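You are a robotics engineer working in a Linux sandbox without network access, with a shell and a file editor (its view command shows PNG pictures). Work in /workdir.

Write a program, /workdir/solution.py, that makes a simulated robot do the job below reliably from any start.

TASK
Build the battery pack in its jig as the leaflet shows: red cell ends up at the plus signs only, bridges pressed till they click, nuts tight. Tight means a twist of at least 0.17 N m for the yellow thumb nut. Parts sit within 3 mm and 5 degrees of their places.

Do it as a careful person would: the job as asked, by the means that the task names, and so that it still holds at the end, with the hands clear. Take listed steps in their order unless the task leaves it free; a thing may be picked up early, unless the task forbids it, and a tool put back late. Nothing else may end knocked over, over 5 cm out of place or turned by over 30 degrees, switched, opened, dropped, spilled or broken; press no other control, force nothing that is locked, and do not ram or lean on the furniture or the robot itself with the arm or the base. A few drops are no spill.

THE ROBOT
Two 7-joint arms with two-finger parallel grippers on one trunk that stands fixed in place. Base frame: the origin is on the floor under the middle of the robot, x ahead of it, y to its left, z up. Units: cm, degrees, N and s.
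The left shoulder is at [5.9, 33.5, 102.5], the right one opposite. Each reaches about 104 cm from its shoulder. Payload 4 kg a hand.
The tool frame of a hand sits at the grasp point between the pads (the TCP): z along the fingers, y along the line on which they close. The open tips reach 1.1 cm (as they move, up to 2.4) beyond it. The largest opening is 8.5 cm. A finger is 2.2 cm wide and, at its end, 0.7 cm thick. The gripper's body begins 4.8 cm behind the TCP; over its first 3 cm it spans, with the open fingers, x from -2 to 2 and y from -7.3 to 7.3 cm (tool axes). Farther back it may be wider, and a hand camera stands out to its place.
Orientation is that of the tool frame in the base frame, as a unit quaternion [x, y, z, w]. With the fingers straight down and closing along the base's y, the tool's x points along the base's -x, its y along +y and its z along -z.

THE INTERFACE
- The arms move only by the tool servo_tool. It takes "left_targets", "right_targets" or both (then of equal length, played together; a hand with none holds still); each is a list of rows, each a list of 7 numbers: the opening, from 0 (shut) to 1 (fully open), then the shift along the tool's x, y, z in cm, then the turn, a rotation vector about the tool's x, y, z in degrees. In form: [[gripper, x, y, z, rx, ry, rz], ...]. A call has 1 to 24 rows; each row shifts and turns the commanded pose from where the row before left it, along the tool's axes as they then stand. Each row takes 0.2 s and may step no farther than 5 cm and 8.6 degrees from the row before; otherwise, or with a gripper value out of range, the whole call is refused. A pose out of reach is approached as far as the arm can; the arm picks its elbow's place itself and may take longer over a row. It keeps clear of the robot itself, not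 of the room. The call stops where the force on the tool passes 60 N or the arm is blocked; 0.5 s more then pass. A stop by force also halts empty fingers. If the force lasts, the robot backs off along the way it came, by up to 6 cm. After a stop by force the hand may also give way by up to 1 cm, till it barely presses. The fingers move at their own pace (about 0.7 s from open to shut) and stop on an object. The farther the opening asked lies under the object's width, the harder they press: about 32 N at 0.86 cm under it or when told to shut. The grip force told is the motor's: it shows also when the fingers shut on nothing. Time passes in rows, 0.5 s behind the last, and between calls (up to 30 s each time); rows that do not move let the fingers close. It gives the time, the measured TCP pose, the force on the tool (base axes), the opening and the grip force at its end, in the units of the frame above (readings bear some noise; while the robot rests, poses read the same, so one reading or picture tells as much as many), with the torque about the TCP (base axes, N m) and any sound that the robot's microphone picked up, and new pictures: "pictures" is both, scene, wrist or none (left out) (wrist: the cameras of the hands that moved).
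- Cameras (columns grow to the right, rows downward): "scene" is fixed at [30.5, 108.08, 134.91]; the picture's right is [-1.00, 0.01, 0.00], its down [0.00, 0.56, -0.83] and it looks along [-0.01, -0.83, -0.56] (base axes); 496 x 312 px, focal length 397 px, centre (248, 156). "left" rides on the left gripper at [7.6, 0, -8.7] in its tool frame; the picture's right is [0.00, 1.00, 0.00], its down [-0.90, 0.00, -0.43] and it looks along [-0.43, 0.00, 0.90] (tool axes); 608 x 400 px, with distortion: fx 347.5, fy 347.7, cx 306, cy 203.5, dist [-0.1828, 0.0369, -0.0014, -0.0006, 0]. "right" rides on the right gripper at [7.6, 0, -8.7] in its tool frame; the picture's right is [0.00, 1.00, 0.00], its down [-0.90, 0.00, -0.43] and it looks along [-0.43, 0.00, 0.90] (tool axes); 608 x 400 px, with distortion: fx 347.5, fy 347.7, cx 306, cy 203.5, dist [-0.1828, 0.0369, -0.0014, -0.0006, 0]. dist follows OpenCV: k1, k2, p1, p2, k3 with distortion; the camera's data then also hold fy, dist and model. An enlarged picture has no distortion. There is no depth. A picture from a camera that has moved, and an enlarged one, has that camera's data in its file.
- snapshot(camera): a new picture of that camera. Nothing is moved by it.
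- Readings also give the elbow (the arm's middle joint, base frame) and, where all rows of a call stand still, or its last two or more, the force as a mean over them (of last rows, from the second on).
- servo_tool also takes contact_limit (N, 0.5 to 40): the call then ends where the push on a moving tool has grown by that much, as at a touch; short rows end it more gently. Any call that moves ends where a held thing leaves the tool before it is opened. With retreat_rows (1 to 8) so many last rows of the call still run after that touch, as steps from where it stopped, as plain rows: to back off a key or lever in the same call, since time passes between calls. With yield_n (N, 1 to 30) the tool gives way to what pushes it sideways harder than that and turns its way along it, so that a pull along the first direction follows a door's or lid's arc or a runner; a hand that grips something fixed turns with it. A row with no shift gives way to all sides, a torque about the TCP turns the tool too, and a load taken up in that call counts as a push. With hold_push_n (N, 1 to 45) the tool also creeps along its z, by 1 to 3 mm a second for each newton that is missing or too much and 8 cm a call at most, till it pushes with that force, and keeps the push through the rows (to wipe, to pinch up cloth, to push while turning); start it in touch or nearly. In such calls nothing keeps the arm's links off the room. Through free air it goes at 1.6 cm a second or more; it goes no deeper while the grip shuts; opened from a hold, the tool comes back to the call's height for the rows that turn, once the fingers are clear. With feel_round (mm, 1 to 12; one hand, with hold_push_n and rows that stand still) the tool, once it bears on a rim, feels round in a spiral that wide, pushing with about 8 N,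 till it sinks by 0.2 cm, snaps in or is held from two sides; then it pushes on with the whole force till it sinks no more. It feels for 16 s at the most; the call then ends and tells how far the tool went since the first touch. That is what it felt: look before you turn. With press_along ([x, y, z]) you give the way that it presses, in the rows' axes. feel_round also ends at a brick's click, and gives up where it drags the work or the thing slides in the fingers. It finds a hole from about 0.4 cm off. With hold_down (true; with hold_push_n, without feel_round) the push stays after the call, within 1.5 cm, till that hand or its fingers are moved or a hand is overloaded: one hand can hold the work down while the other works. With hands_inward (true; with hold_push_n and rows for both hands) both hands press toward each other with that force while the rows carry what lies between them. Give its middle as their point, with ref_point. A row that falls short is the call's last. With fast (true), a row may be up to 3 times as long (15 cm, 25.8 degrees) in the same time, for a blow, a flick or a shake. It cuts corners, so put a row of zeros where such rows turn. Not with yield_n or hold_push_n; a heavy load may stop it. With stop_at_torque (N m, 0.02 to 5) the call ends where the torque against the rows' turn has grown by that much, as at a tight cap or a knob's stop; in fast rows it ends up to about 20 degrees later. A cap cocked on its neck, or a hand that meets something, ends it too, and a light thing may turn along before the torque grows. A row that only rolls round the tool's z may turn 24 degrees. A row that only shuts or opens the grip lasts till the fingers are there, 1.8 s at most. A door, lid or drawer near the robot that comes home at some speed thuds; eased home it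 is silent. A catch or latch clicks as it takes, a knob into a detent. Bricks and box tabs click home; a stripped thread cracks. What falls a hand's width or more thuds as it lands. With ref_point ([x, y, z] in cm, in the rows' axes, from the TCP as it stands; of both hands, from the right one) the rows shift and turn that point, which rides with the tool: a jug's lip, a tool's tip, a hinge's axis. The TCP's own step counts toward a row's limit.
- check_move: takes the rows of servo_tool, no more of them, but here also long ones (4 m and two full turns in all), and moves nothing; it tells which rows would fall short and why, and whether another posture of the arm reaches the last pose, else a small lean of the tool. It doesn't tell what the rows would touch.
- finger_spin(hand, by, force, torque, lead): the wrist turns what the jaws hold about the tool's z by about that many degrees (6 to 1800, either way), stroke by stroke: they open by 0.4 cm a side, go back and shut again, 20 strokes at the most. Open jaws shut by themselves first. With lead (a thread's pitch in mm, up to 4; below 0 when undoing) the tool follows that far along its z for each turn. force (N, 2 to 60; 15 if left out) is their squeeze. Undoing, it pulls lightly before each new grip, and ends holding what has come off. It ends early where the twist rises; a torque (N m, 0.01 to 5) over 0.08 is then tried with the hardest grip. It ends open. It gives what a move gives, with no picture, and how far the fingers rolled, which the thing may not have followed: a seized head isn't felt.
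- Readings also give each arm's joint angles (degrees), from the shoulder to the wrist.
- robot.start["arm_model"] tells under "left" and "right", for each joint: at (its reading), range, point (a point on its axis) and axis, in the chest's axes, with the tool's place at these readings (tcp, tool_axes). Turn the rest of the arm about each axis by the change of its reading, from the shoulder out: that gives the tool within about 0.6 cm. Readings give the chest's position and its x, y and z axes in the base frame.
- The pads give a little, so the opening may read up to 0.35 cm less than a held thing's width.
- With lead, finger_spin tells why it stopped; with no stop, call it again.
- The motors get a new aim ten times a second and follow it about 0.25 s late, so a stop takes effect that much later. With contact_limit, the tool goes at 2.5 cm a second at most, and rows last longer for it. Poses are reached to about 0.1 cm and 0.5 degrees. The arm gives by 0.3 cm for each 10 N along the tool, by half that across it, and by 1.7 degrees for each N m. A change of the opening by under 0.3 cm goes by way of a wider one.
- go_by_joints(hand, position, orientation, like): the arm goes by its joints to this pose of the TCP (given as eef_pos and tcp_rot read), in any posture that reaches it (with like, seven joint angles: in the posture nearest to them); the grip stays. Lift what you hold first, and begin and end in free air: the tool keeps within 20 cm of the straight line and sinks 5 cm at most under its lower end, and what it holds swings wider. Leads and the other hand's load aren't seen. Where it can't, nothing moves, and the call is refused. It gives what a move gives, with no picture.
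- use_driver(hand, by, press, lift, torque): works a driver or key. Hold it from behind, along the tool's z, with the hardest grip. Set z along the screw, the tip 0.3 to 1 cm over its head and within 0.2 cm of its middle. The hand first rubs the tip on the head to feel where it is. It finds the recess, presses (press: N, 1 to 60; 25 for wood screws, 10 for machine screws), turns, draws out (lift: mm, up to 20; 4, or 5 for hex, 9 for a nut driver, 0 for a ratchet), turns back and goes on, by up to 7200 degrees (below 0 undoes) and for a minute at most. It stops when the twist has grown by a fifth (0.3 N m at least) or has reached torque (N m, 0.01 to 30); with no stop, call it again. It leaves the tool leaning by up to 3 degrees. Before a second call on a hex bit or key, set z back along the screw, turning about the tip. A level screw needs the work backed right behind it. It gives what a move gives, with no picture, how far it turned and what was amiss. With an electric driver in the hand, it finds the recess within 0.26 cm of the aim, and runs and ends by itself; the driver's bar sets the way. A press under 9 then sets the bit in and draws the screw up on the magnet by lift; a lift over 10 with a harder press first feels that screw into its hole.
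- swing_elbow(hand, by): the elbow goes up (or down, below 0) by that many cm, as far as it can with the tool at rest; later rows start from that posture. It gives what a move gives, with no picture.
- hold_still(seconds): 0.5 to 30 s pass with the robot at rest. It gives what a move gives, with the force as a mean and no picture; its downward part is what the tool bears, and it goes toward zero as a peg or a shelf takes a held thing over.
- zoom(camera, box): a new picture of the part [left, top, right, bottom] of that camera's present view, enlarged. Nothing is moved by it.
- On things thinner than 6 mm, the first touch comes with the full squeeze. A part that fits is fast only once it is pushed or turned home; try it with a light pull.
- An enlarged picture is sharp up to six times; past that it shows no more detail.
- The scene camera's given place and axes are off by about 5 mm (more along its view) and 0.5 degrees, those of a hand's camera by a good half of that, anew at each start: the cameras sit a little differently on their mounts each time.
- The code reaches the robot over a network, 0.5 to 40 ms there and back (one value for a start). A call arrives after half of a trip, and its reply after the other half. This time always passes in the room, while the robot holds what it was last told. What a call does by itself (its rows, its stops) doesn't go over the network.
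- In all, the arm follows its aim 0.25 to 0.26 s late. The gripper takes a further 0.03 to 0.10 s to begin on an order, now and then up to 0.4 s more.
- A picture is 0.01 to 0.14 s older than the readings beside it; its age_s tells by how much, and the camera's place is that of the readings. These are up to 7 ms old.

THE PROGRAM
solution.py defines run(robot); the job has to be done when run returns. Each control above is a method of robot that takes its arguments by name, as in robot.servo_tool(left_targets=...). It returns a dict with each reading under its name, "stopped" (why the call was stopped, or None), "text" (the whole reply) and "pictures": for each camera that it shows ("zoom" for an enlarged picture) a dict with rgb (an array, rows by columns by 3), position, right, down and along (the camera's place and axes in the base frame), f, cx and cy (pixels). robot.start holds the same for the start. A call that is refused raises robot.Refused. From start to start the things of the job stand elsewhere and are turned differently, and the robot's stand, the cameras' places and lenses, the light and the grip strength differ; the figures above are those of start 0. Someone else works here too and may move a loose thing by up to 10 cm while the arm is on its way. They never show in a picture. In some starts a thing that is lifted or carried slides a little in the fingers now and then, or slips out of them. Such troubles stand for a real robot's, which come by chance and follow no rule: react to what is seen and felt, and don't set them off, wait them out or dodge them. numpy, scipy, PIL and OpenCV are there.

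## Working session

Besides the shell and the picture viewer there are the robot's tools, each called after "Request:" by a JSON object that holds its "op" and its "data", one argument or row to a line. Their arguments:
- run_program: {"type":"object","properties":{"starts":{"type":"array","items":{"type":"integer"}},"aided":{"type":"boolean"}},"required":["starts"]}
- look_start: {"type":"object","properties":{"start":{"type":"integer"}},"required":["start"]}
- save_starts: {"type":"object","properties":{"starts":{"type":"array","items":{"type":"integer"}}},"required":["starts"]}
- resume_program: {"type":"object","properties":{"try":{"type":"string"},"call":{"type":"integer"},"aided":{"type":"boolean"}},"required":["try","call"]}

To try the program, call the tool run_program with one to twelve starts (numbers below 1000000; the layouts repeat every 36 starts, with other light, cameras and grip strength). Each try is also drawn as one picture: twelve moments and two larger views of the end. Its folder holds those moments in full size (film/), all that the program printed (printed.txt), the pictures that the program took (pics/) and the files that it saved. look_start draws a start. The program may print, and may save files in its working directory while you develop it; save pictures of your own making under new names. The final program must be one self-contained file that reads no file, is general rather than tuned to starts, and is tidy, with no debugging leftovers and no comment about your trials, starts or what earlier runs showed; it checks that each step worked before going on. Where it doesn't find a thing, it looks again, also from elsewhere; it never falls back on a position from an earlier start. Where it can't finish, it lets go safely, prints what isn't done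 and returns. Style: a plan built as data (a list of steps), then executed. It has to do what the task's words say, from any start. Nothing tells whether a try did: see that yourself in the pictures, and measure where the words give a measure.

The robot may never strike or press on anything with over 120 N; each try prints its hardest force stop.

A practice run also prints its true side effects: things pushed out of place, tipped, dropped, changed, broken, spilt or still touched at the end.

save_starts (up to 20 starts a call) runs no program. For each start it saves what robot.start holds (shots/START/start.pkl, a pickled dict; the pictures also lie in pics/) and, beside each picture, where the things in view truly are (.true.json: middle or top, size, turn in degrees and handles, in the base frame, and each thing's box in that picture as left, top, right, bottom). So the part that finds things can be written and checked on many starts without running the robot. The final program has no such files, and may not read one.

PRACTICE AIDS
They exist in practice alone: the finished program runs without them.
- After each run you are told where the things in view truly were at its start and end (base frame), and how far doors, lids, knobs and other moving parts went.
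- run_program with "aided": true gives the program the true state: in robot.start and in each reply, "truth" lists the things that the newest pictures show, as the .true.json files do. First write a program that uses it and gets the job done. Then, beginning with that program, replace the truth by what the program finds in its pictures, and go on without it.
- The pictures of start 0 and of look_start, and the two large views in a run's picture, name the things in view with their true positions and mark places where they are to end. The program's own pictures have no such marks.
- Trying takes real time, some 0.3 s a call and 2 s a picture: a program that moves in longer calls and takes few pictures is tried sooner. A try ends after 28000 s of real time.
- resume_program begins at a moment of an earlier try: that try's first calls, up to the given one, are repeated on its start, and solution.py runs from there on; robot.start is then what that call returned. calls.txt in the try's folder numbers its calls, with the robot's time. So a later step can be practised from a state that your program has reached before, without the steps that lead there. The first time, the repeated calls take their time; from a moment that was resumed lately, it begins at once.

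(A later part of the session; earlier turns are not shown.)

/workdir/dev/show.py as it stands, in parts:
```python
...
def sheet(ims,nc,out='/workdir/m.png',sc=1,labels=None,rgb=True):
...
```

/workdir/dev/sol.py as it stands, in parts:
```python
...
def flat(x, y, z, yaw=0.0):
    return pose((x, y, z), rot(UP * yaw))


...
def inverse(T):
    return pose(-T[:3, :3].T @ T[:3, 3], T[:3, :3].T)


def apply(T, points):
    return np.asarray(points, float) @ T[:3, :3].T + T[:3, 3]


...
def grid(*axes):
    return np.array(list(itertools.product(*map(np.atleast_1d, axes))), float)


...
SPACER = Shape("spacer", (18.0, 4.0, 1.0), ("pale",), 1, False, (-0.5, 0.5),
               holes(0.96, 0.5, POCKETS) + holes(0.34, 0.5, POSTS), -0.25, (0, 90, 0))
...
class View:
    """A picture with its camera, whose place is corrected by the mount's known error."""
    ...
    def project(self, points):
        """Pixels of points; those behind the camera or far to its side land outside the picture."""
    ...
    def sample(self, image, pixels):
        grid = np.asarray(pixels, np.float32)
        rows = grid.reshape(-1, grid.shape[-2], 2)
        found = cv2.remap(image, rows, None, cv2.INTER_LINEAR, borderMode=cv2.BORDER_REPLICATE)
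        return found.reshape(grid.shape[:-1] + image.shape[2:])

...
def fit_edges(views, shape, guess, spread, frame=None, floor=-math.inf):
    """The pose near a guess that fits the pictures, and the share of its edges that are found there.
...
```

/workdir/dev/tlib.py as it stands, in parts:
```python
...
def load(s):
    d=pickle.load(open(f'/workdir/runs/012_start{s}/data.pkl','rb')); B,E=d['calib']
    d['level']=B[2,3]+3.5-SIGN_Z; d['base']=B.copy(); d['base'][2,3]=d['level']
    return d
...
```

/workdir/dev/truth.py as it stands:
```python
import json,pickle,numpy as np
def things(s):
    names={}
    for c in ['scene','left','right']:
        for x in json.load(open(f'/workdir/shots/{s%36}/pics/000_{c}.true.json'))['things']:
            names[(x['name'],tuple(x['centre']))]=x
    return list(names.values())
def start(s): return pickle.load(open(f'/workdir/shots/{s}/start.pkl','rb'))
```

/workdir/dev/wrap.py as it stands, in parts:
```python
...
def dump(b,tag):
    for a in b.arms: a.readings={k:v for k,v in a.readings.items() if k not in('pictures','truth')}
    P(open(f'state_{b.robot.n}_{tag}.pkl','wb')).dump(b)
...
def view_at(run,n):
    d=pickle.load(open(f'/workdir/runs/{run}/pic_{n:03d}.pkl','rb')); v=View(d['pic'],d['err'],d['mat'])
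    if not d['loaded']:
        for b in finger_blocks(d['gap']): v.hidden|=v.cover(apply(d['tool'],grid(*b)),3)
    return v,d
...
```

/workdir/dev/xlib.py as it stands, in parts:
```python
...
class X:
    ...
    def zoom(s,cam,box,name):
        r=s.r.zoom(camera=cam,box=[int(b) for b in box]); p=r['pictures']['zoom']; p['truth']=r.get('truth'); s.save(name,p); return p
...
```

```bash
cd /workdir && cat dev/resume2.py; cat dev/solution_dev.py; cat dev/wrap.py | head -150; sed -n 195,330p runs/044_start231/calls.txt | cut -c1-110 | head -140
```

```text
import sys; sys.path.insert(0,'/workdir/dev')
from wrap import *
def go(robot,cases):
    path,steps=min(cases,key=lambda c:dist(robot,c[0]))
    f=dev_resume(robot,path,0); px=f.robot; f.leaflet_slid=getattr(f,'leaflet_slid',False)
    for a in f.arms: a.note(robot.start); a.base[2,3]=f.bench.level
    for i in steps: print(i,sol.persist(f,PLAN[i].action,PLAN[i]))
    sol.persist(f,Fitter.withdraw)
def dist(robot,path):
    run=path.split('/')[-2]; b=state_at(run,int(os.path.basename(path).split('_')[1]))
    return sum(np.linalg.norm(np.array(a.read('eef_pos'))-robot.start[a.side+'_eef_pos']) for a in b.arms)
import sys; sys.path.insert(0,'/workdir/dev')
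from wrap import dev_run as run
"""dev wrapper: logs calls, dumps states for resume"""
import sys,time,pickle,os,glob,traceback; sys.path.insert(0,'/workdir/dev')
import sol
from sol import *
import truth as TR
np.set_printoptions(precision=2,suppress=True,linewidth=200)
NAMES={'purple cell':CELL,'cell spacer':SPACER,'link bridge':BRIDGE,'pack hood':HOOD,'yellow thumb nut':NUT}
SHAPES={s.name:s for s in (CELL,SPACER,BRIDGE,HOOD,NUT,RACK,BASE,JIG)}
class Proxy:
    def __init__(s,robot,n=0):
        s.r=robot; s.start=robot.start; s.Refused=robot.Refused; s.n=n; s.t=0; s.truth=robot.start.get('truth'); s.f=open('log.txt','w'); s.npic=0; s.drop=None; s.gap={'left':0,'right':0}; s.t0=time.time()
    def log(s,*a):
        print(f'[{s.n} {s.t:.0f}s]',*a,file=s.f); s.f.flush()
    def __getattr__(s,name):
        f=getattr(s.r,name)
        def call(**k):
            who='>'.join(fr.name for fr in traceback.extract_stack()[:-1] if fr.filename.endswith('sol.py') and fr.name not in('follow','<lambda>','run','persist','fit','<genexpr>','slide','go','picture','screw_down'))
            fake=False
            if name=='servo_tool' and s.drop is not None and who.endswith('put>travel') and 'set_aside' not in who:
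                key=[a for a in k if 'targets' in a][0]; rows=[list(x) for x in k[key]]; i=int(s.drop*len(rows)); s.drop=None; fake=True
                rows=rows[:min(i+3,22)]
                while len(rows)<i+3 and len(rows)<22: rows.append([0.0]*7)
                for x in rows[-3:]: x[0]=(s.gap[key[:-8]]+0.8)/8.5
                k[key]=rows+[[0.0]*7]; s.log('FAKE DROP at row',i)
            try: r=f(**k)
            except s.r.Refused as e:
                s.log(who,name,'REFUSED',e); raise
            s.n+=1; s.t=r.get('t',s.t)
            for h in s.gap: s.gap[h]=r.get(h+'_finger_gap',s.gap[h])
            if fake: r=dict(r); r['stopped']='the held thing left the tool'; r['text']+='\nthe held thing left the tool; the commanded pose is now the measured one'
            if r.get('pictures'):
                s.npic+=len(r['pictures']); s.pic=next(iter(r['pictures'].values())); s.truth=r.get('truth',s.truth)
            side='left' if 'left_targets' in k or k.get('hand')=='left' else 'right'
            if name=='hold_still' and k['seconds']<1: pass
            elif name in('snapshot','zoom'): s.log(who,name,k['camera'],'pic',s.npic)
            else:
                extra=[l for l in r['text'].split('\n') if not l.startswith(('t:','left_','right_','chest','truth')) and 'joints allow' not in l]
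                s.log(who,side[0],name[:6],len(k.get(side+'_targets',())),{a:b for a,b in k.items() if 'targets' not in a and a not in('hand','press_along','ref_point')} or '',r.get(side+'_eef_pos'),'F',r.get(side+'_ft_force'),'M',r.get(side+'_torque'),'g',r.get(side+'_finger_gap'),r.get(side+'_finger_force'),' | '.join(extra)[:260])
            return r
        return call
class P(pickle.Pickler):
    def persistent_id(s,o):
        if isinstance(o,Proxy): return 'robot'
        if isinstance(o,Shape): return o.name
class U(pickle.Unpickler):
    def persistent_load(s,i): return s.robot if i=='robot' else SHAPES[i]
def dump(b,tag):
    for a in b.arms: a.readings={k:v for k,v in a.readings.items() if k not in('pictures','truth')}
    P(open(f'state_{b.robot.n}_{tag}.pkl','wb')).dump(b)
def restore(robot,path):
    u=U(open(path,'rb')); u.robot=Proxy(robot,int(os.path.basename(path).split('_')[1])); return u.load()
def true_near(px,shape,place):
    c=[t for t in px.truth or [] if NAMES.get(t['name']) is shape]
    return min(c,key=lambda t:np.linalg.norm(np.array(t['centre'])-place),default=None)
def layout(robot):
    L=robot.start['left_eef_pos']
    return min(range(36),key=lambda s:np.linalg.norm(np.array(TR.start(s)['left_eef_pos'])-L))
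_fit_edges=sol.fit_edges
def fit_edges_logged(views,shape,guess,spread,*a,**k):
    W,edges=_fit_edges(views,shape,guess,spread,*a,**k); fr=sys._getframe(1); who=fr.f_code.co_name
    if who=='shows_seated': fr.f_locals['self'].robot.log('   SEATED %.2f'%edges,(W-guess)[:3,3])
    if who=='check_grip':
        arm=fr.f_locals['arm']; px=arm.robot
        N=arm.tool@arm.load.pose; t=true_near(px,arm.load.shape,W[:3,3]); F=pad_frame(arm.tool)[:3,:3]
        tr=None if t is None else (np.array(t['centre'])-N[:3,3])@F
        px.log('   LOAD','full' if spread[0] else 'slid' if spread[2]>1 else 'stay',shape.name,'pitch %.0f'%angle_between(arm.tool[:3,2],-UP),'fit',(W-N)[:3,3]@F,'turn %.1f'%(rotvec(W[:3,:3]@N[:3,:3].T)@F)[1],'e %.2f'%edges,'true',tr,t and t['tilt'])
    return W,edges
sol.fit_edges=fit_edges_logged
def brief(px,shape=None): return [(t['name'][-4:],t['centre'],t['yaw'],t['tilt']) for t in px.truth or [] if t['name'] in NAMES and (shape is None or NAMES[t['name']] is shape)]
_recover=Builder.recover
def recover(self,trouble):
    px=self.robot
    if trouble: px.log('TROUBLE',trouble); dump(self,'trouble')
    _recover(self,trouble)
    if isinstance(trouble,Dropped): px.log('AFTER DROP',trouble.shape.name,trouble.place,brief(px,trouble.shape),'lacks',self.bench.lacks(trouble.shape))
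Builder.recover=recover
_persist=sol.persist
def persist(f,action,*a):
    px=f.robot; i=PLAN.index(a[0]) if a else action.__name__
    dump(f,f'step{i}'); ok=_persist(f,action,*a)
    px.log('DONE' if ok else 'FAILED',i,'real',round(time.time()-px.t0),[np.array(x.read('joint angles')).round().astype(int).tolist() for x in f.arms])
    if i=='prepare' and ok: px.log('prep',f.bench.base[:3,3],round(heading(f.bench.base[:3,0]),2),[x.camera_error for x in f.arms],{s.name:len(f.bench.all_of(s)) for s in SHAPES.values()})
    return ok
sol.persist=persist
_pic=Looker.picture
def picture(self,arm):
    v=_pic(self,arm); px=self.robot
    pickle.dump(dict(pic=px.pic,err=arm.camera_error,mat=v.mat,tool=arm.tool,gap=arm.gap,loaded=bool(arm.load),truth=px.truth,side=arm.side),open(f'pic_{px.n:03d}.pkl','wb'))
    return v
Looker.picture=picture
def dev_run(robot):
    sol.print=lambda *a: (px.log('PRINT',*a), print(str(a[0])[:70]) if not a[0].startswith('Trouble') else None)
    px=Proxy(robot); sol.run(px)
def dev_resume(robot,path,first):
    f=restore(robot,path); px=f.robot
    sol.print=lambda *a: (px.log('PRINT',*a), print(str(a[0])[:70]))
    return f
def view_at(run,n):
    d=pickle.load(open(f'/workdir/runs/{run}/pic_{n:03d}.pkl','rb')); v=View(d['pic'],d['err'],d['mat'])
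    if not d['loaded']:
        for b in finger_blocks(d['gap']): v.hidden|=v.cover(apply(d['tool'],grid(*b)),3)
    return v,d
def state_at(run,n):
    class R: start={}; Refused=Exception
    f=max((f for f in glob.glob(f'/workdir/runs/{run}/state_*.pkl') if int(os.path.basename(f).split('_')[1])<=n),key=lambda f:int(os.path.basename(f).split('_')[1]))
    cwd=os.getcwd(); os.chdir('/tmp'); b=restore(R,f); os.chdir(cwd); return b
def overlay(v,parts):
    im=v.rgb.copy(); im[v.hidden]=im[v.hidden]//2+np.array([0,0,60],np.uint8)
    for p in parts:
        pts,_=visible_edges(p.shape,apply(inverse(p.pose),v.eye))
        for q in v.project(apply(p.pose,pts)): cv2.circle(im,tuple(np.rint(q).astype(int)),1,(0,255,0),-1)
    return im
195 290.7 s hold_still
196 290.8 s snapshot
197 293.2 s servo_tool
198 294.2 s hold_still
199 294.2 s snapshot
200 295.5 s servo_tool
201 296.6 s servo_tool
202 298.1 s servo_tool
203 299.2 s servo_tool
204 303.9 s servo_tool
205 304.6 s servo_tool
206 305.7 s servo_tool
207 308.2 s hold_still
208 310.8 s servo_tool
209 311.8 s hold_still
210 311.8 s snapshot
211 315.9 s servo_tool
212 316.9 s hold_still
213 317.0 s snapshot
214 319.9 s servo_tool
215 321.0 s hold_still
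216 321.0 s snapshot
217 323.6 s servo_tool
218 324.6 s hold_still
219 324.6 s snapshot
220 327.6 s servo_tool
221 328.6 s hold_still
222 328.6 s snapshot
223 340.8 s servo_tool
224 341.8 s hold_still
225 341.9 s snapshot
226 344.3 s servo_tool
227 345.3 s hold_still
228 345.3 s snapshot
229 346.5 s servo_tool
230 348.0 s servo_tool
231 349.6 s servo_tool
232 350.8 s servo_tool
233 353.9 s servo_tool
234 354.9 s hold_still
235 354.9 s snapshot
236 356.1 s servo_tool
237 357.1 s servo_tool
238 358.7 s servo_tool
239 360.2 s servo_tool
240 361.3 s servo_tool
241 392.6 s servo_tool
242 393.6 s hold_still
243 393.6 s snapshot
244 396.1 s servo_tool
245 397.1 s hold_still
246 397.1 s snapshot
247 400.0 s servo_tool
248 401.0 s hold_still
249 401.0 s snapshot
250 405.3 s servo_tool
251 406.3 s hold_still
252 406.3 s snapshot
253 409.3 s servo_tool
254 410.3 s hold_still
255 410.3 s snapshot
256 412.9 s servo_tool
257 413.9 s hold_still
258 413.9 s snapshot
259 416.9 s servo_tool
260 417.9 s hold_still
261 417.9 s snapshot
262 421.5 s servo_tool
263 422.6 s hold_still
264 422.6 s snapshot
265 425.0 s servo_tool
266 426.0 s hold_still
267 426.1 s snapshot
268 427.1 s servo_tool
269 428.3 s servo_tool
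270 429.7 s servo_tool
271 430.8 s servo_tool
272 434.1 s servo_tool
273 435.1 s hold_still
274 435.1 s snapshot
275 436.5 s servo_tool
276 437.4 s servo_tool
277 441.9 s servo_tool
278 442.9 s servo_tool
279 443.8 s servo_tool
280 444.8 s hold_still
281 444.8 s snapshot
282 450.3 s servo_tool
283 454.3 s servo_tool
284 455.3 s hold_still
285 455.3 s snapshot
286 457.7 s servo_tool
287 458.7 s hold_still
288 458.7 s snapshot
289 459.9 s servo_tool
290 461.2 s servo_tool
291 462.2 s servo_tool
292 463.3 s servo_tool
293 467.9 s servo_tool
294 468.9 s hold_still
295 469.0 s snapshot
296 470.1 s servo_tool
297 471.1 s servo_tool
298 473.1 s servo_tool
299 474.8 s servo_tool
300 476.1 s servo_tool
301 477.4 s servo_tool
302 478.8 s servo_tool
303 480.1 s servo_tool
304 481.2 s servo_tool
305 482.2 s hold_still
306 482.3 s snapshot
307 483.2 s servo_tool
308 483.9 s servo_tool
309 486.0 s servo_tool
310 487.7 s servo_tool
311 489.0 s servo_tool
312 490.3 s servo_tool
313 491.7 s servo_tool
314 493.0 s servo_tool
315 494.1 s servo_tool
316 495.1 s hold_still
317 495.2 s snapshot
318 496.1 s servo_tool
319 496.9 s servo_tool
320 498.8 s servo_tool
321 500.5 s servo_tool
322 501.9 s servo_tool
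323 503.2 s servo_tool
324 504.5 s servo_tool
325 505.8 s servo_tool
326 507.1 s servo_tool
327 508.2 s servo_tool
328 513.0 s servo_tool
329 514.0 s hold_still
330 514.0 s snapshot
```

```bash
cd /workdir && cat shots/0/pics/*scene*.true.json 2>/dev/null | head -c 3000; ls shots/0 shots/0/pics; ls runs/044_start231 | head -40
```

```text
{"time_s": 0.0, "things": [{"name": "purple cell", "centre": [24.1, 52.9, 77.4], "size": [1.8, 1.8, 6.5], "yaw": 81.0, "tilt": 0, "foot_top_z": [74.2, 80.7], "box": [276, 226, 287, 255]}, {"name": "purple cell", "centre": [32.5, 54.0, 77.8], "size": [1.8, 1.8, 6.5], "yaw": -90.0, "tilt": 180, "foot_top_z": [74.6, 81.1], "box": [234, 228, 244, 252]}, {"name": "purple cell", "centre": [26.8, 40.6, 77.4], "size": [1.8, 1.8, 6.5], "yaw": 17.0, "tilt": 0, "foot_top_z": [74.2, 80.7], "box": [262, 186, 270, 213]}, {"name": "purple cell", "centre": [32.5, 48.4, 77.8], "size": [1.8, 1.8, 6.5], "yaw": -90.0, "tilt": 180, "foot_top_z": [74.6, 81.1], "box": [235, 209, 244, 230]}, {"name": "purple cell", "centre": [35.6, 42.1, 77.4], "size": [1.8, 1.8, 6.5], "yaw": -64.0, "tilt": 0, "foot_top_z": [74.2, 80.7], "box": [221, 191, 231, 218]}, {"name": "purple cell", "centre": [32.5, 45.6, 77.8], "size": [1.8, 1.8, 6.5], "yaw": -90.0, "tilt": 180, "foot_top_z": [74.6, 81.1], "box": [235, 200, 244, 211]}, {"name": "cell spacer", "centre": [23.4, 17.4, 74.7], "size": [18.0, 4.0, 1.0], "yaw": 86.0, "tilt": 0, "foot_top_z": [74.2, 75.2], "box": [267, 134, 282, 174]}, {"name": "pack hood", "centre": [34.2, 18.2, 75.1], "size": [18.0, 4.0, 1.8], "yaw": -78.0, "tilt": 0, "foot_top_z": [74.2, 76.0], "box": [226, 133, 250, 176]}, {"name": "link bridge", "centre": [42.3, 47.9, 74.9], "size": [4.3, 2.0, 1.5], "yaw": -52.0, "tilt": 0, "foot_top_z": [74.2, 75.7],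 "box": [184, 222, 203, 240]}, {"name": "link bridge", "centre": [45.2, 56.2, 74.9], "size": [4.3, 2.0, 1.5], "yaw": 50.0, "tilt": 0, "foot_top_z": [74.2, 75.7], "box": [162, 251, 185, 272]}, {"name": "link bridge", "centre": [50.7, 58.3, 74.9], "size": [4.3, 2.0, 1.5], "yaw": 95.0, "tilt": 5, "foot_top_z": [74.0, 75.8], "box": [136, 259, 150, 281]}, {"name": "yellow thumb nut", "centre": [43.8, 15.3, 74.9], "size": [2.3, 2.3, 1.4], "yaw": 175.0, "tilt": 0, "foot_top_z": [74.2, 75.6], "box": [198, 144, 206, 151]}, {"name": "yellow thumb nut", "centre": [48.1, 10.3, 74.9], "size": [2.3, 2.3, 1.4], "yaw": 61.0, "tilt": 0, "foot_top_z": [74.2, 75.6], "box": [185, 135, 193, 142]}, {"name": "pack base", "centre": [45.5, 31.5, 79.9], "size": [18.0, 4.0, 10.3], "yaw": -90.0, "tilt": 0, "foot_top_z": [74.8, 85.1], "box": [173, 131, 200, 208]}]}shots/0:
pics
start.pkl

shots/0/pics:
000_left.json
000_left.png
000_left.true.json
000_right.json
000_right.png
000_right.true.json
000_scene.json
000_scene.png
000_scene.true.json
calls.txt
film
film.png
log.txt
pic_003.pkl
pic_008.pkl
pic_011.pkl
pic_014.pkl
pic_017.pkl
pic_020.pkl
pic_023.pkl
pic_026.pkl
pic_031.pkl
pic_035.pkl
pic_038.pkl
pic_041.pkl
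pic_045.pkl
pic_048.pkl
pic_056.pkl
pic_063.pkl
pic_066.pkl
pic_069.pkl
pic_076.pkl
pic_083.pkl
pic_086.pkl
pic_089.pkl
pic_097.pkl
pic_104.pkl
pic_107.pkl
pic_110.pkl
pic_117.pkl
pic_124.pkl
pic_127.pkl
pic_130.pkl
pic_137.pkl
pic_144.pkl
pic_147.pkl
pic_150.pkl
pic_158.pkl
pic_165.pkl
```

```bash
cd /workdir && cat > solution.py <<'E'
def run(robot):
    r=robot.snapshot(camera='scene')
    for t in r.get('truth') or []:
        if 'spacer' in t['name'] or 'bridge' in t['name']: print(t)
E
```

```text
(no output)
```

Request:
{"op": "resume_program", "data": {
  "try": "044_start231",
  "call": 281,
  "aided": true
}}

```text
start 231: the program ran to its end; ended at 445 s after 1 calls; force stops 0; side effects: none; picture: runs/045_start231/film.png
truly, at the start (base frame, cm): purple cell middle [35.3, 15.4, 77.2], turned -36.0 degrees; purple cell middle [37.5, 9.0, 77.8], turned -90.0 degrees; purple cell middle [42.9, -0.9, 77.4], turned 40.0 degrees; purple cell middle [37.5, 3.4, 77.8], turned -90.0 degrees; purple cell middle [43.6, -9.8, 77.4], turned 32.0 degrees; purple cell middle [37.5, 0.6, 77.8], turned -90.0 degrees; cell spacer middle [29.0, 0.4, 74.7], turned 100.0 degrees; pack hood middle [36.7, -24.6, 75.1], turned 70.0 degrees; link bridge middle [57.8, 3.5, 74.9], turned -91.0 degrees; link bridge middle [51.8, 10.3, 74.9], turned 158.0 degrees; link bridge middle [58.8, 16.7, 74.7], turned -18.0 degrees; yellow thumb nut middle [51.6, -27.6, 74.9], turned -21.0 degrees; yellow thumb nut middle [57.3, -17.7, 74.9], turned -145.0 degrees; pack base middle [50.5, -13.5, 79.9], turned -90.0 degrees; amplifier board middle [59.9, 40.5, 77.3], turned -90.0 degrees; dome tweeter middle [68.5, 41.5, 75.3], turned -90.0 degrees
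truly, at the end (base frame, cm): purple cell middle [50.5, -17.0, 78.6], turned -74.0 degrees; purple cell middle [50.5, -19.3, 78.5], turned -120.0 degrees; purple cell middle [50.5, -12.4, 78.5], turned 25.0 degrees; purple cell middle [50.5, -14.7, 78.5], turned -105.0 degrees; purple cell middle [50.5, -7.8, 78.5], turned -177.0 degrees; purple cell middle [50.5, -10.1, 78.5], turned -90.0 degrees; cell spacer middle [50.5, -13.6, 81.7], turned 90.0 degrees; pack hood middle [40.1, -36.0, 75.1], turned 0.0 degrees; link bridge middle [57.8, 3.5, 74.9], turned -91.0 degrees; link bridge middle [51.8, 10.3, 74.9], turned 158.0 degrees; link bridge middle [58.8, 16.7, 74.7], turned -18.0 degrees; yellow thumb nut middle [51.6, -27.6, 74.9], turned -21.0 degrees; yellow thumb nut middle [57.3, -17.7, 74.9], turned -145.0 degrees; pack base middle [50.5, -13.5, 79.9], turned -90.0 degrees; leaflet middle [72.9, -16.7, 87.5], turned -83.0 degrees; speaker shell middle [57.5, 72.0, 76.6], turned -90.0 degrees
{'name': 'cell spacer', 'centre': [50.5, -13.6, 81.7], 'size': [18.0, 4.0, 1.0], 'yaw': 90.0, 'tilt': 180, 'foot_top_z': [81.2, 82.2]}
{'name': 'link bridge', 'centre': [57.8, 3.5, 74.9], 'size': [4.3, 2.0, 1.5], 'yaw': -91.0, 'tilt': 0, 'foot_top_z': [74.2, 75.7]}
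{'name': 'link bridge', 'centre': [51.8, 10.3, 74.9], 'size': [4.3, 2.0, 1.5], 'yaw': 158.0, 'tilt': 0, 'foot_top_z': [74.2, 75.7]}
{'name': 'link bridge', 'centre': [58.8, 16.7, 74.7], 'size': [4.3, 2.0, 1.5], 'yaw': -18.0, 'tilt': 0, 'foot_top_z': [74.0, 75.5]}
```

```bash
cd /workdir && grep -n "DONE 6" runs/044_start218/log.txt runs/044_start223/log.txt runs/044_start231/log.txt| cut -c1-100; cat dev/show.py; cat src/20_view.py; grep -n "pic" runs/044_start231/log.txt | sed -n 25,60p | cut -c1-120
```

```text
runs/044_start218/log.txt:183:[186 284s] DONE 6 real 319 [[23, 36, -1, 95, 0, 50, 66], [-28, 16, 25,
runs/044_start223/log.txt:182:[186 272s] DONE 6 real 317 [[15, 56, -34, 60, 29, 72, 46], [-20, 17, 3
runs/044_start231/log.txt:258:[281 445s] DONE 6 real 509 [[25, 36, 2, 95, -2, 50, 68], [-14, 19, 47,
import cv2,numpy as np
def sheet(ims,nc,out='/workdir/m.png',sc=1,labels=None,rgb=True):
    h=max(i.shape[0] for i in ims);w=max(i.shape[1] for i in ims);res=[]
    for k,i in enumerate(ims):
        if i.ndim==2: i=np.dstack([i]*3)
        a=np.zeros((h,w,3),np.uint8);a[:i.shape[0],:i.shape[1]]=i[:,:,::-1] if rgb else i
        a=cv2.resize(a,None,fx=sc,fy=sc,interpolation=cv2.INTER_AREA if sc<1 else cv2.INTER_CUBIC)
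        if labels: cv2.putText(a,str(labels[k]),(3,12),0,0.45,(0,255,255),1)
        res.append(a)
    while len(res)%nc: res.append(np.zeros_like(res[0]))
    cv2.imwrite(out,np.vstack([np.hstack(res[i:i+nc]) for i in range(0,len(res),nc)]))

# ---------------------------------------------------------------- pictures

PIXEL_MIDDLE = 0.5
MAT_RGB = np.array([0.80, 1.0, 0.88])
# hue from, hue to, least saturation, most saturation, least and most brightness against the mat's
COLOURS = {
    "mat": [(105, 170, 0.11, 0.36, 0.35, 2.0)],
    "wood": [(22, 44, 0.25, 0.56, 0.6, 9.0)],
    "purple": [(235, 300, 0.25, 1.0, 0.15, 9.0)],
    "red": [(325, 370, 0.28, 1.0, 0.25, 9.0)],
    "orange": [(10, 27, 0.52, 1.0, 0.3, 9.0), (10, 32, 0.62, 1.0, 0.3, 9.0), (10, 24, 0.4, 1.0, 1.5, 9.0)],
    "yellow": [(35, 58, 0.55, 1.0, 0.3, 9.0), (41, 58, 0.35, 1.0, 1.5, 9.0)],
    "teal": [(170, 200, 0.33, 1.0, 0.2, 9.0), (174, 205, 0.15, 1.0, 0.9, 9.0)],
    "pale": [(0, 360, 0.0, 0.15, 1.0, 9.0)],
    "dark": [(0, 360, 0.0, 0.6, 0.0, 0.68)],
}


class View:
    """A picture with its camera, whose place is corrected by the mount's known error."""

    def __init__(self, picture, error=np.zeros(6), mat=None):
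        self.rgb = picture["rgb"]
        self.size = self.rgb.shape[1], self.rgb.shape[0]
        u, _, vt = np.linalg.svd(np.array([picture["right"], picture["down"], picture["along"]], float).T)
        self.given = pose(picture["position"], u @ vt)
        self.focal = np.array([picture["f"], picture.get("fy", picture["f"])], float)
        self.centre = np.array([picture["cx"], picture["cy"]], float) - PIXEL_MIDDLE
        self.dist = np.array(picture.get("dist", np.zeros(5)), float)
        self.correct(error)
        self.hidden = np.zeros(self.rgb.shape[:2], bool)
        smooth = cv2.GaussianBlur(self.rgb.astype(np.float32) / 255, (0, 0), 0.7)
        self.mat = self.mat_colour(smooth, mat)
        self.even = smooth * (MAT_RGB / self.mat).astype(np.float32)
        self.hsv = cv2.cvtColor(self.even, cv2.COLOR_RGB2HSV)
        self.masks = {}

    @staticmethod
    def mat_colour(smooth, usual):
        """The green mat's colour in this picture: the measure of its brightness and colour cast."""
        pixels = smooth[::4, ::4]
        hue, saturation, value = cv2.split(cv2.cvtColor(np.ascontiguousarray(pixels), cv2.COLOR_RGB2HSV))
        green = (hue > 65) & (hue < 162) & (saturation > 0.1) & (saturation < 0.36) & (value > 0.18)
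        if green.mean() > 0.05:
            return np.median(pixels[green], axis=0)
        return np.array([0.34, 0.4, 0.33]) if usual is None else usual

    def correct(self, error):
        self.camera = self.given @ pose(error[:3], rot(error[3:]))
        self.eye = self.camera[:3, 3]

    def mask(self, colours):
        if colours not in self.masks:
            hue, saturation, value = cv2.split(self.hsv)
            found = np.zeros(hue.shape, bool)
            for first, last, grey, full, dim, bright in sum((COLOURS[name] for name in colours), []):
                found |= (((hue - first) % 360 <= last - first) & (saturation >= grey) & (saturation <= full)
                          & (value >= dim) & (value <= bright))
            self.masks[colours] = found
        return self.masks[colours]

    def test(self, points, colours):
        """For each point: whether it is in sight, and whether one of the colours shows there."""
        pixels = self.project(points)
        index = np.clip(np.rint(pixels), 0, np.array(self.size) - 1).astype(int)
        seen = self.shows(pixels)
        return seen, seen & self.mask(colours)[index[..., 1], index[..., 0]]

    def project(self, points):
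        """Pixels of points; those behind the camera or far to its side land outside the picture."""
        local = (np.asarray(points, float) - self.eye) @ self.camera[:3, :3]
        depth = np.maximum(local[..., 2], np.maximum(np.hypot(local[..., 0], local[..., 1]) / 2.0, 1e-3))
        x, y = local[..., 0] / depth, local[..., 1] / depth
        k1, k2, p1, p2, k3 = self.dist
        r2 = x * x + y * y
        bulge = 1 + r2 * (k1 + r2 * (k2 + r2 * k3))
        bent = np.stack([x * bulge + 2 * p1 * x * y + p2 * (r2 + 2 * x * x),
                         y * bulge + p1 * (r2 + 2 * y * y) + 2 * p2 * x * y], -1)
        return bent * self.focal + self.centre

    def ground(self, pixels, z):
        """Where the rays of pixels meet the level z."""
        lens = np.array([[self.focal[0], 0, self.centre[0]], [0, self.focal[1], self.centre[1]], [0, 0, 1]])
        level = cv2.undistortPointsIter(np.array(pixels, float).reshape(-1, 1, 2), lens, self.dist, None, None,
                                        (cv2.TERM_CRITERIA_COUNT, 15, 0)).reshape(-1, 2)
        rays = np.column_stack([level, np.ones(len(level))]) @ self.camera[:3, :3].T
        return self.eye + rays * ((z - self.eye[2]) / np.minimum(rays[:, 2], -0.02))[:, None]

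    def sample(self, image, pixels):
        grid = np.asarray(pixels, np.float32)
        rows = grid.reshape(-1, grid.shape[-2], 2)
        found = cv2.remap(image, rows, None, cv2.INTER_LINEAR, borderMode=cv2.BORDER_REPLICATE)
        return found.reshape(grid.shape[:-1] + image.shape[2:])

    def shows(self, pixels, border=2):
        pixels = np.asarray(pixels)
        inside = ((pixels >= border) & (pixels <= np.array(self.size) - 1 - border)).all(-1)
        index = np.clip(np.rint(pixels), 0, np.array(self.size) - 1).astype(int)
        return inside & ~self.hidden[index[..., 1], index[..., 0]]

    def cover(self, points, margin=0):
        """The part of the picture that the hull of the points covers."""
        covered = np.zeros(self.hidden.shape, np.uint8)
        ahead = points[(points - self.eye) @ self.camera[:3, 2] > 0.5]
        if len(ahead) > 2:
            hull = cv2.convexHull(np.rint(self.project(ahead)).astype(np.int32))
            cv2.fillConvexPoly(covered, hull, 1)
            cv2.polylines(covered, [hull], True, 1, 2 * margin + 1)
        return covered > 0

    def scale(self, point):
        """Pixels to a centimetre at that point."""
        return self.focal[0] / np.linalg.norm(point - self.eye)
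99:[107 167s] approach>follow_part>look snapshot right pic 25
101:[110 170s] approach>follow_part>look snapshot right pic 26
107:[117 182s] put>check_grip snapshot right pic 27
116:[124 190s]  snapshot right pic 28
120:[127 196s] approach>follow_part>look snapshot right pic 29
122:[130 200s] approach>follow_part>look snapshot right pic 30
128:[137 211s] put>check_grip snapshot right pic 31
137:[144 220s]  snapshot right pic 32
141:[147 225s] approach>follow_part>look snapshot right pic 33
143:[150 229s] approach>follow_part>look snapshot right pic 34
150:[158 242s] put>check_grip snapshot right pic 35
159:[165 250s]  snapshot right pic 36
163:[168 254s] approach>stock>hunt>tour>view_at snapshot right pic 37
165:[171 258s] approach>stock>hunt>tour>view_at snapshot right pic 38
167:[174 261s] approach>stock>hunt>tour>view_at snapshot right pic 39
169:[177 265s] approach>stock>hunt>tour>view_at snapshot right pic 40
171:[180 268s] approach>stock>hunt>tour>view_at snapshot right pic 41
173:[183 273s] approach>stock>hunt>examine>views_round>view_at snapshot right pic 42
175:[186 277s] approach>stock>hunt>examine>views_round>view_at snapshot right pic 43
177:[189 281s] approach>stock>hunt>examine>views_round>view_at snapshot right pic 44
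179:[192 285s] approach>stock>hunt>examine>views_round>view_at snapshot right pic 45
182:[196 291s] approach>follow_part>look snapshot right pic 46
184:[199 294s] approach>follow_part>look snapshot right pic 47
196:[210 312s] recover>hunt>tour>view_at snapshot right pic 48
198:[213 317s] recover>hunt>examine>views_round>view_at snapshot right pic 49
200:[216 321s] recover>hunt>examine>views_round>view_at snapshot right pic 50
202:[219 325s] recover>hunt>examine>views_round>view_at snapshot right pic 51
204:[222 329s] recover>hunt>examine>views_round>view_at snapshot right pic 52
207:[225 342s] approach>follow_part>look snapshot right pic 53
209:[228 345s] approach>follow_part>look snapshot right pic 54
215:[235 355s] put>check_grip snapshot right pic 55
225:[243 394s] approach>follow_part>look snapshot right pic 56
227:[246 397s] approach>follow_part>look snapshot right pic 57
229:[249 401s] approach>stock>hunt>tour>view_at snapshot right pic 58
231:[252 406s] approach>stock>hunt>examine>views_round>view_at snapshot right pic 59
233:[255 410s] approach>stock>hunt>examine>views_round>view_at snapshot right pic 60
```

```bash
cd /workdir && cat > solution.py <<'E'
import cv2,numpy as np,pickle
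def run(robot):
    r=robot.snapshot(camera='right')
    out=[r['pictures']['right']]
    for box in ([150,60,450,260],[0,60,300,260],[300,60,600,260],[230,110,380,210]):
        z=robot.zoom(camera='right',box=box)['pictures']['zoom']; out.append(z)
    pickle.dump((out,r.get('truth')),open('z.pkl','wb'))
E
cat > /tmp/s.py <<'E'
import sys; sys.path.insert(0,'/workdir/dev')
from wrap import *; from show import sheet
ims=[view_at('044_start231',n)[0].rgb for n in (196,199,264,267,274,281)]
sheet(ims,2,labels=(196,199,264,267,274,281))
E
python /tmp/s.py
```

```text
(no output)
```

View /workdir/m.png

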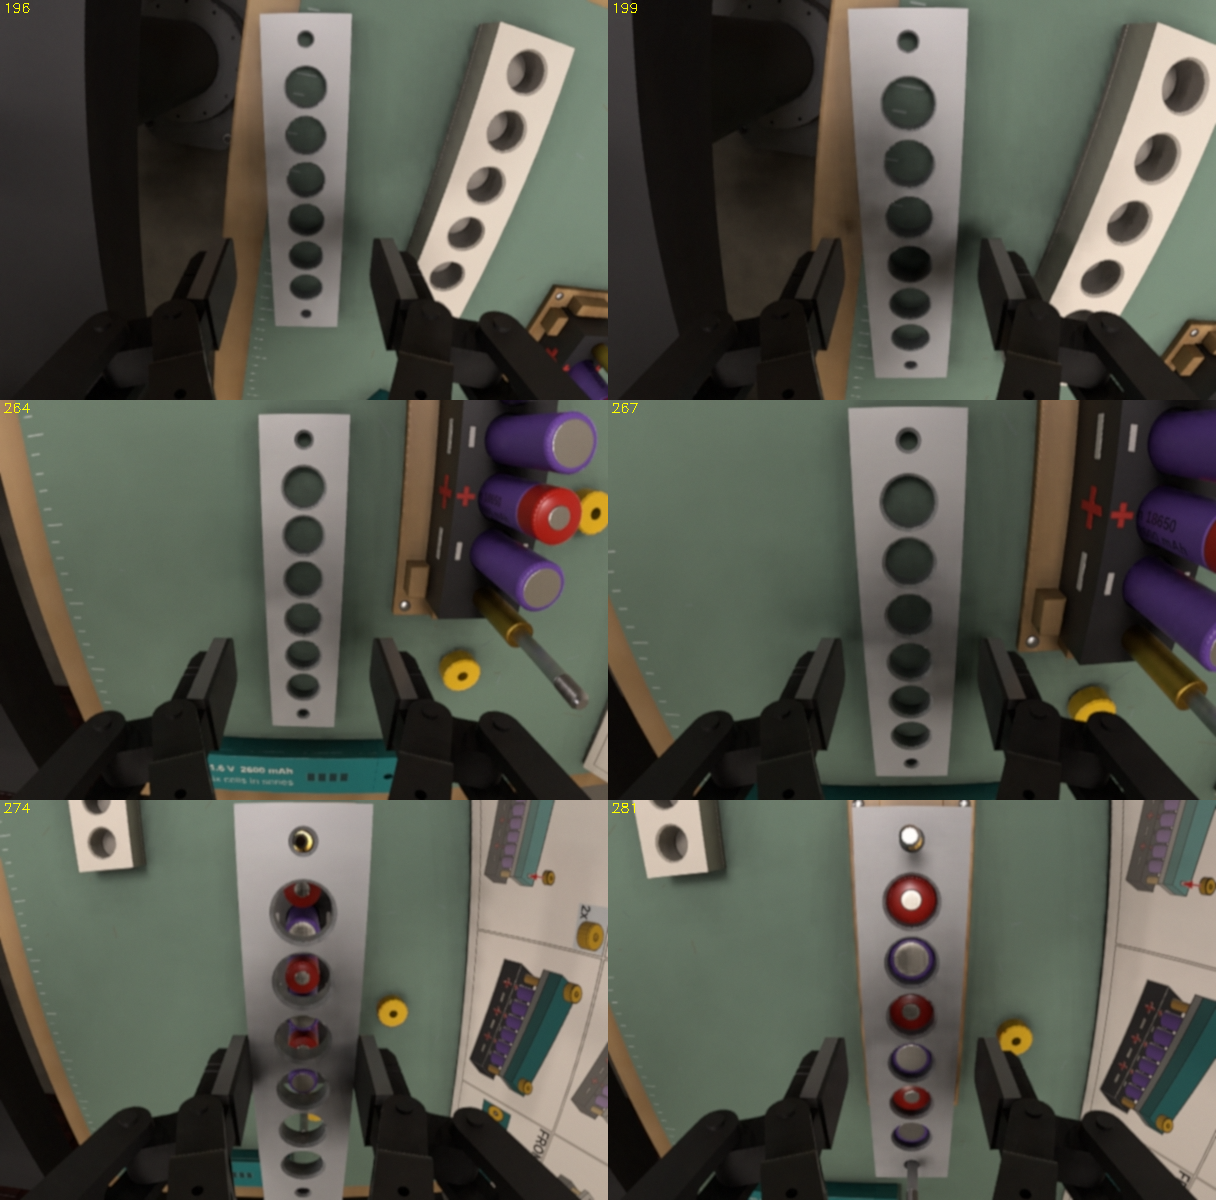

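Request:
{"op": "resume_program", "data": {
  "try": "044_start231",
  "call": 267,
  "aided": true
}}

```text
start 231: the program ran to its end; ended at 426 s after 5 calls; force stops 0; side effects: none; picture: runs/046_start231/film.png
truly, at the start (base frame, cm): purple cell middle [35.3, 15.4, 77.2], turned -36.0 degrees; purple cell middle [37.5, 9.0, 77.8], turned -90.0 degrees; purple cell middle [42.9, -0.9, 77.4], turned 40.0 degrees; purple cell middle [37.5, 3.4, 77.8], turned -90.0 degrees; purple cell middle [43.6, -9.8, 77.4], turned 32.0 degrees; purple cell middle [37.5, 0.6, 77.8], turned -90.0 degrees; cell spacer middle [29.0, 0.4, 74.7], turned 100.0 degrees; pack hood middle [36.7, -24.6, 75.1], turned 70.0 degrees; link bridge middle [57.8, 3.5, 74.9], turned -91.0 degrees; link bridge middle [51.8, 10.3, 74.9], turned 158.0 degrees; link bridge middle [58.8, 16.7, 74.7], turned -18.0 degrees; yellow thumb nut middle [51.6, -27.6, 74.9], turned -21.0 degrees; yellow thumb nut middle [57.3, -17.7, 74.9], turned -145.0 degrees; pack base middle [50.5, -13.5, 79.9], turned -90.0 degrees; amplifier board middle [59.9, 40.5, 77.3], turned -90.0 degrees; dome tweeter middle [68.5, 41.5, 75.3], turned -90.0 degrees
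truly, at the end (base frame, cm): purple cell middle [50.5, -16.9, 78.5], turned -74.0 degrees; purple cell middle [50.5, -19.3, 78.5], turned -120.0 degrees; purple cell middle [50.5, -12.4, 78.5], turned 25.0 degrees; purple cell middle [50.5, -14.7, 78.5], turned -105.0 degrees; purple cell middle [50.5, -7.8, 78.5], turned -177.0 degrees; purple cell middle [50.5, -10.1, 78.5], turned -89.0 degrees; cell spacer middle [42.2, -22.8, 74.7], turned 89.0 degrees; pack hood middle [40.1, -36.0, 75.1], turned 0.0 degrees; link bridge middle [57.8, 3.5, 74.9], turned -91.0 degrees; link bridge middle [51.8, 10.3, 74.9], turned 158.0 degrees; link bridge middle [58.8, 16.7, 74.7], turned -18.0 degrees; yellow thumb nut middle [51.6, -27.6, 74.9], turned -21.0 degrees; yellow thumb nut middle [57.3, -17.7, 74.9], turned -145.0 degrees; pack base middle [50.5, -13.5, 79.9], turned -90.0 degrees; leaflet middle [72.9, -16.7, 87.5], turned -83.0 degrees; speaker shell middle [57.5, 72.0, 76.6], turned -90.0 degrees
```

Request:
{"op": "resume_program", "data": {
  "try": "044_start231",
  "call": 199,
  "aided": true
}}

```text
start 231: the program ran to its end; ended at 294 s after 5 calls; force stops 0; side effects: none; picture: runs/047_start231/film.png
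truly, at the start (base frame, cm): purple cell middle [35.3, 15.4, 77.2], turned -36.0 degrees; purple cell middle [37.5, 9.0, 77.8], turned -90.0 degrees; purple cell middle [42.9, -0.9, 77.4], turned 40.0 degrees; purple cell middle [37.5, 3.4, 77.8], turned -90.0 degrees; purple cell middle [43.6, -9.8, 77.4], turned 32.0 degrees; purple cell middle [37.5, 0.6, 77.8], turned -90.0 degrees; cell spacer middle [29.0, 0.4, 74.7], turned 100.0 degrees; pack hood middle [36.7, -24.6, 75.1], turned 70.0 degrees; link bridge middle [57.8, 3.5, 74.9], turned -91.0 degrees; link bridge middle [51.8, 10.3, 74.9], turned 158.0 degrees; link bridge middle [58.8, 16.7, 74.7], turned -18.0 degrees; yellow thumb nut middle [51.6, -27.6, 74.9], turned -21.0 degrees; yellow thumb nut middle [57.3, -17.7, 74.9], turned -145.0 degrees; pack base middle [50.5, -13.5, 79.9], turned -90.0 degrees; amplifier board middle [59.9, 40.5, 77.3], turned -90.0 degrees; dome tweeter middle [68.5, 41.5, 75.3], turned -90.0 degrees
truly, at the end (base frame, cm): purple cell middle [50.5, -16.9, 78.5], turned -74.0 degrees; purple cell middle [50.5, -19.3, 78.5], turned -120.0 degrees; purple cell middle [50.5, -12.4, 78.5], turned 25.0 degrees; purple cell middle [50.5, -14.7, 78.5], turned -105.0 degrees; purple cell middle [50.5, -7.8, 78.5], turned -177.0 degrees; purple cell middle [50.5, -10.1, 78.5], turned -89.0 degrees; cell spacer middle [29.0, 0.4, 74.7], turned 100.0 degrees; pack hood middle [36.7, -24.6, 75.1], turned 70.0 degrees; link bridge middle [57.8, 3.5, 74.9], turned -91.0 degrees; link bridge middle [51.8, 10.3, 74.9], turned 158.0 degrees; link bridge middle [58.8, 16.7, 74.7], turned -18.0 degrees; yellow thumb nut middle [51.6, -27.6, 74.9], turned -21.0 degrees; yellow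 thumb nut middle [57.3, -17.7, 74.9], turned -145.0 degrees; pack base middle [50.5, -13.5, 79.9], turned -90.0 degrees; speaker shell middle [57.5, 72.0, 76.6], turned -90.0 degrees; blue speaker cell middle [57.9, 50.5, 75.7], turned -90.0 degrees
```

```bash
cd /workdir && cat > /tmp/s.py <<'E'
import sys; sys.path.insert(0,'/workdir/dev')
from wrap import *; from show import sheet
a=pickle.load(open('runs/047_start231/z.pkl','rb'))[0]; b=pickle.load(open('runs/046_start231/z.pkl','rb'))[0]
print([x['rgb'].shape for x in a],[x['f'] for x in a])
sheet([a[1]['rgb'],b[1]['rgb'],a[4]['rgb'],b[4]['rgb']],2,labels=('up','flipped','up','flipped'))
E
python /tmp/s.py
```

```text
[(400, 608, 3), (397, 608, 3), (397, 608, 3), (397, 608, 3), (397, 608, 3)] [347.5, 647.0, 569.4, 573.8, 1352.7]
```

View /workdir/m.png

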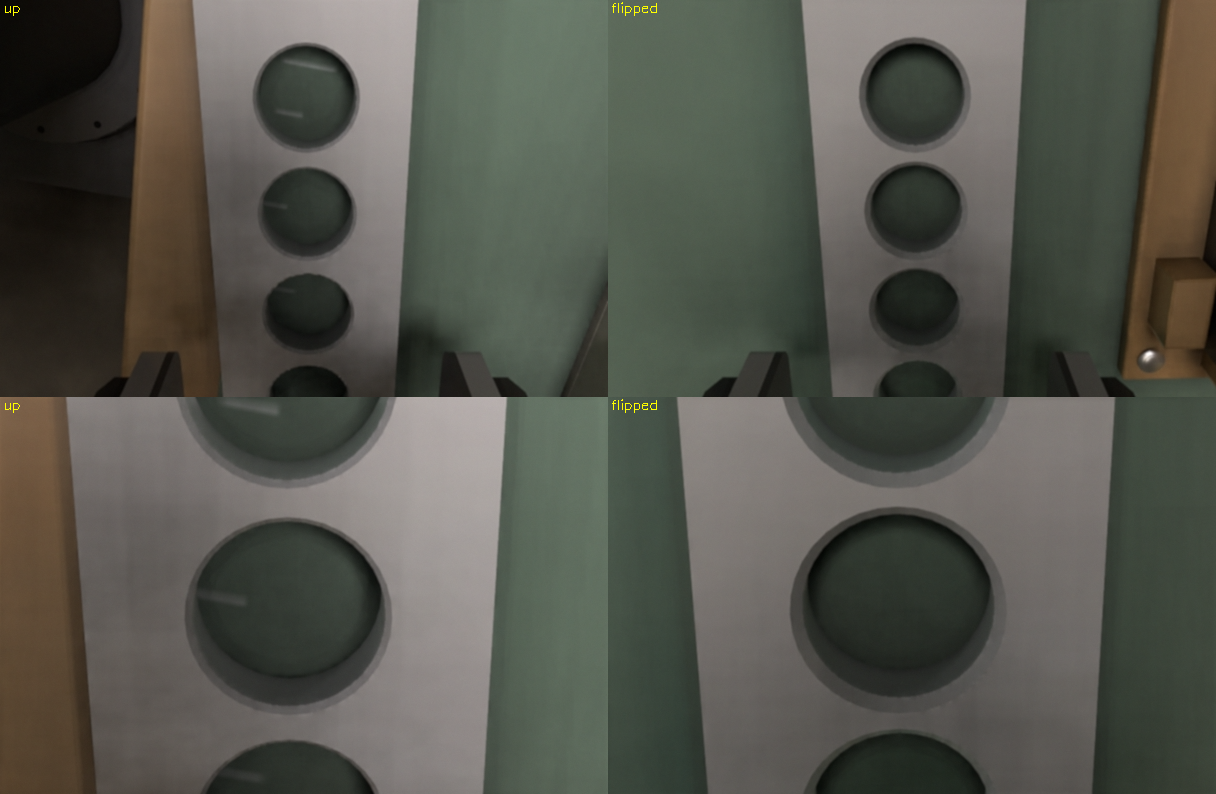

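```bash
cd /workdir && cat > /tmp/s.py <<'E'
import sys; sys.path.insert(0,'/workdir/dev')
from wrap import *; from show import sheet
import matplotlib; matplotlib.use('Agg'); import matplotlib.pyplot as plt
E
python -c "import matplotlib" ; cat > /tmp/s.py <<'E'
import sys; sys.path.insert(0,'/workdir/dev')
from wrap import *; from show import sheet
ims=[]
for run,n in (('047',199),('046',267)):
    pics,truth=pickle.load(open(f'runs/{run}_start231/z.pkl','rb'))
    v0,d=view_at('044_start231',n)
    t=[t for t in truth if t['name']=='cell spacer'][0]; print(t)
    T=flat(*t['centre'],t['yaw'])
    T,e=fit_edges([v0],SPACER,T,(0.6,0.6,0,0,0,4)); print(T[:3,3],e)
    for p in (pics[0],pics[1],pics[4]):
        # zoom has own axes: apply the same mount correction
        v=View(p,np.zeros(6),d['mat']); C=v0.camera@inverse(v0.given); v.camera=C@v.given; v.eye=v.camera[:3,3]
        xs=np.arange(-9.3,9.3,0.015); ys=np.arange(-1.4,1.4,0.015)
        G=grid(ys,xs,0.5)[:,[1,0,2]].reshape(len(ys),len(xs),3)
        ims.append(v.sample(p['rgb'],v.project(apply(T,G.reshape(-1,3))).reshape(len(ys),len(xs),2)))
sheet([np.clip(i*1.5,0,255).astype(np.uint8) for i in ims],1)
E
python /tmp/s.py
```

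```text
{'name': 'cell spacer', 'centre': [29.0, 0.4, 74.7], 'size': [18.0, 4.0, 1.0], 'yaw': 100.0, 'tilt': 0, 'foot_top_z': [74.2, 75.2]}
[29.01  0.5  74.7 ] 0.9342078566551208
{'name': 'cell spacer', 'centre': [42.2, -22.8, 74.7], 'size': [18.0, 4.0, 1.0], 'yaw': 89.0, 'tilt': 180, 'foot_top_z': [74.2, 75.2]}
[ 42.25 -22.66  74.7 ] 0.8435114622116089Traceback (most recent call last):
  File "<string>", line 1, in <module>
    import matplotlib
ModuleNotFoundError: No module named 'matplotlib'
```

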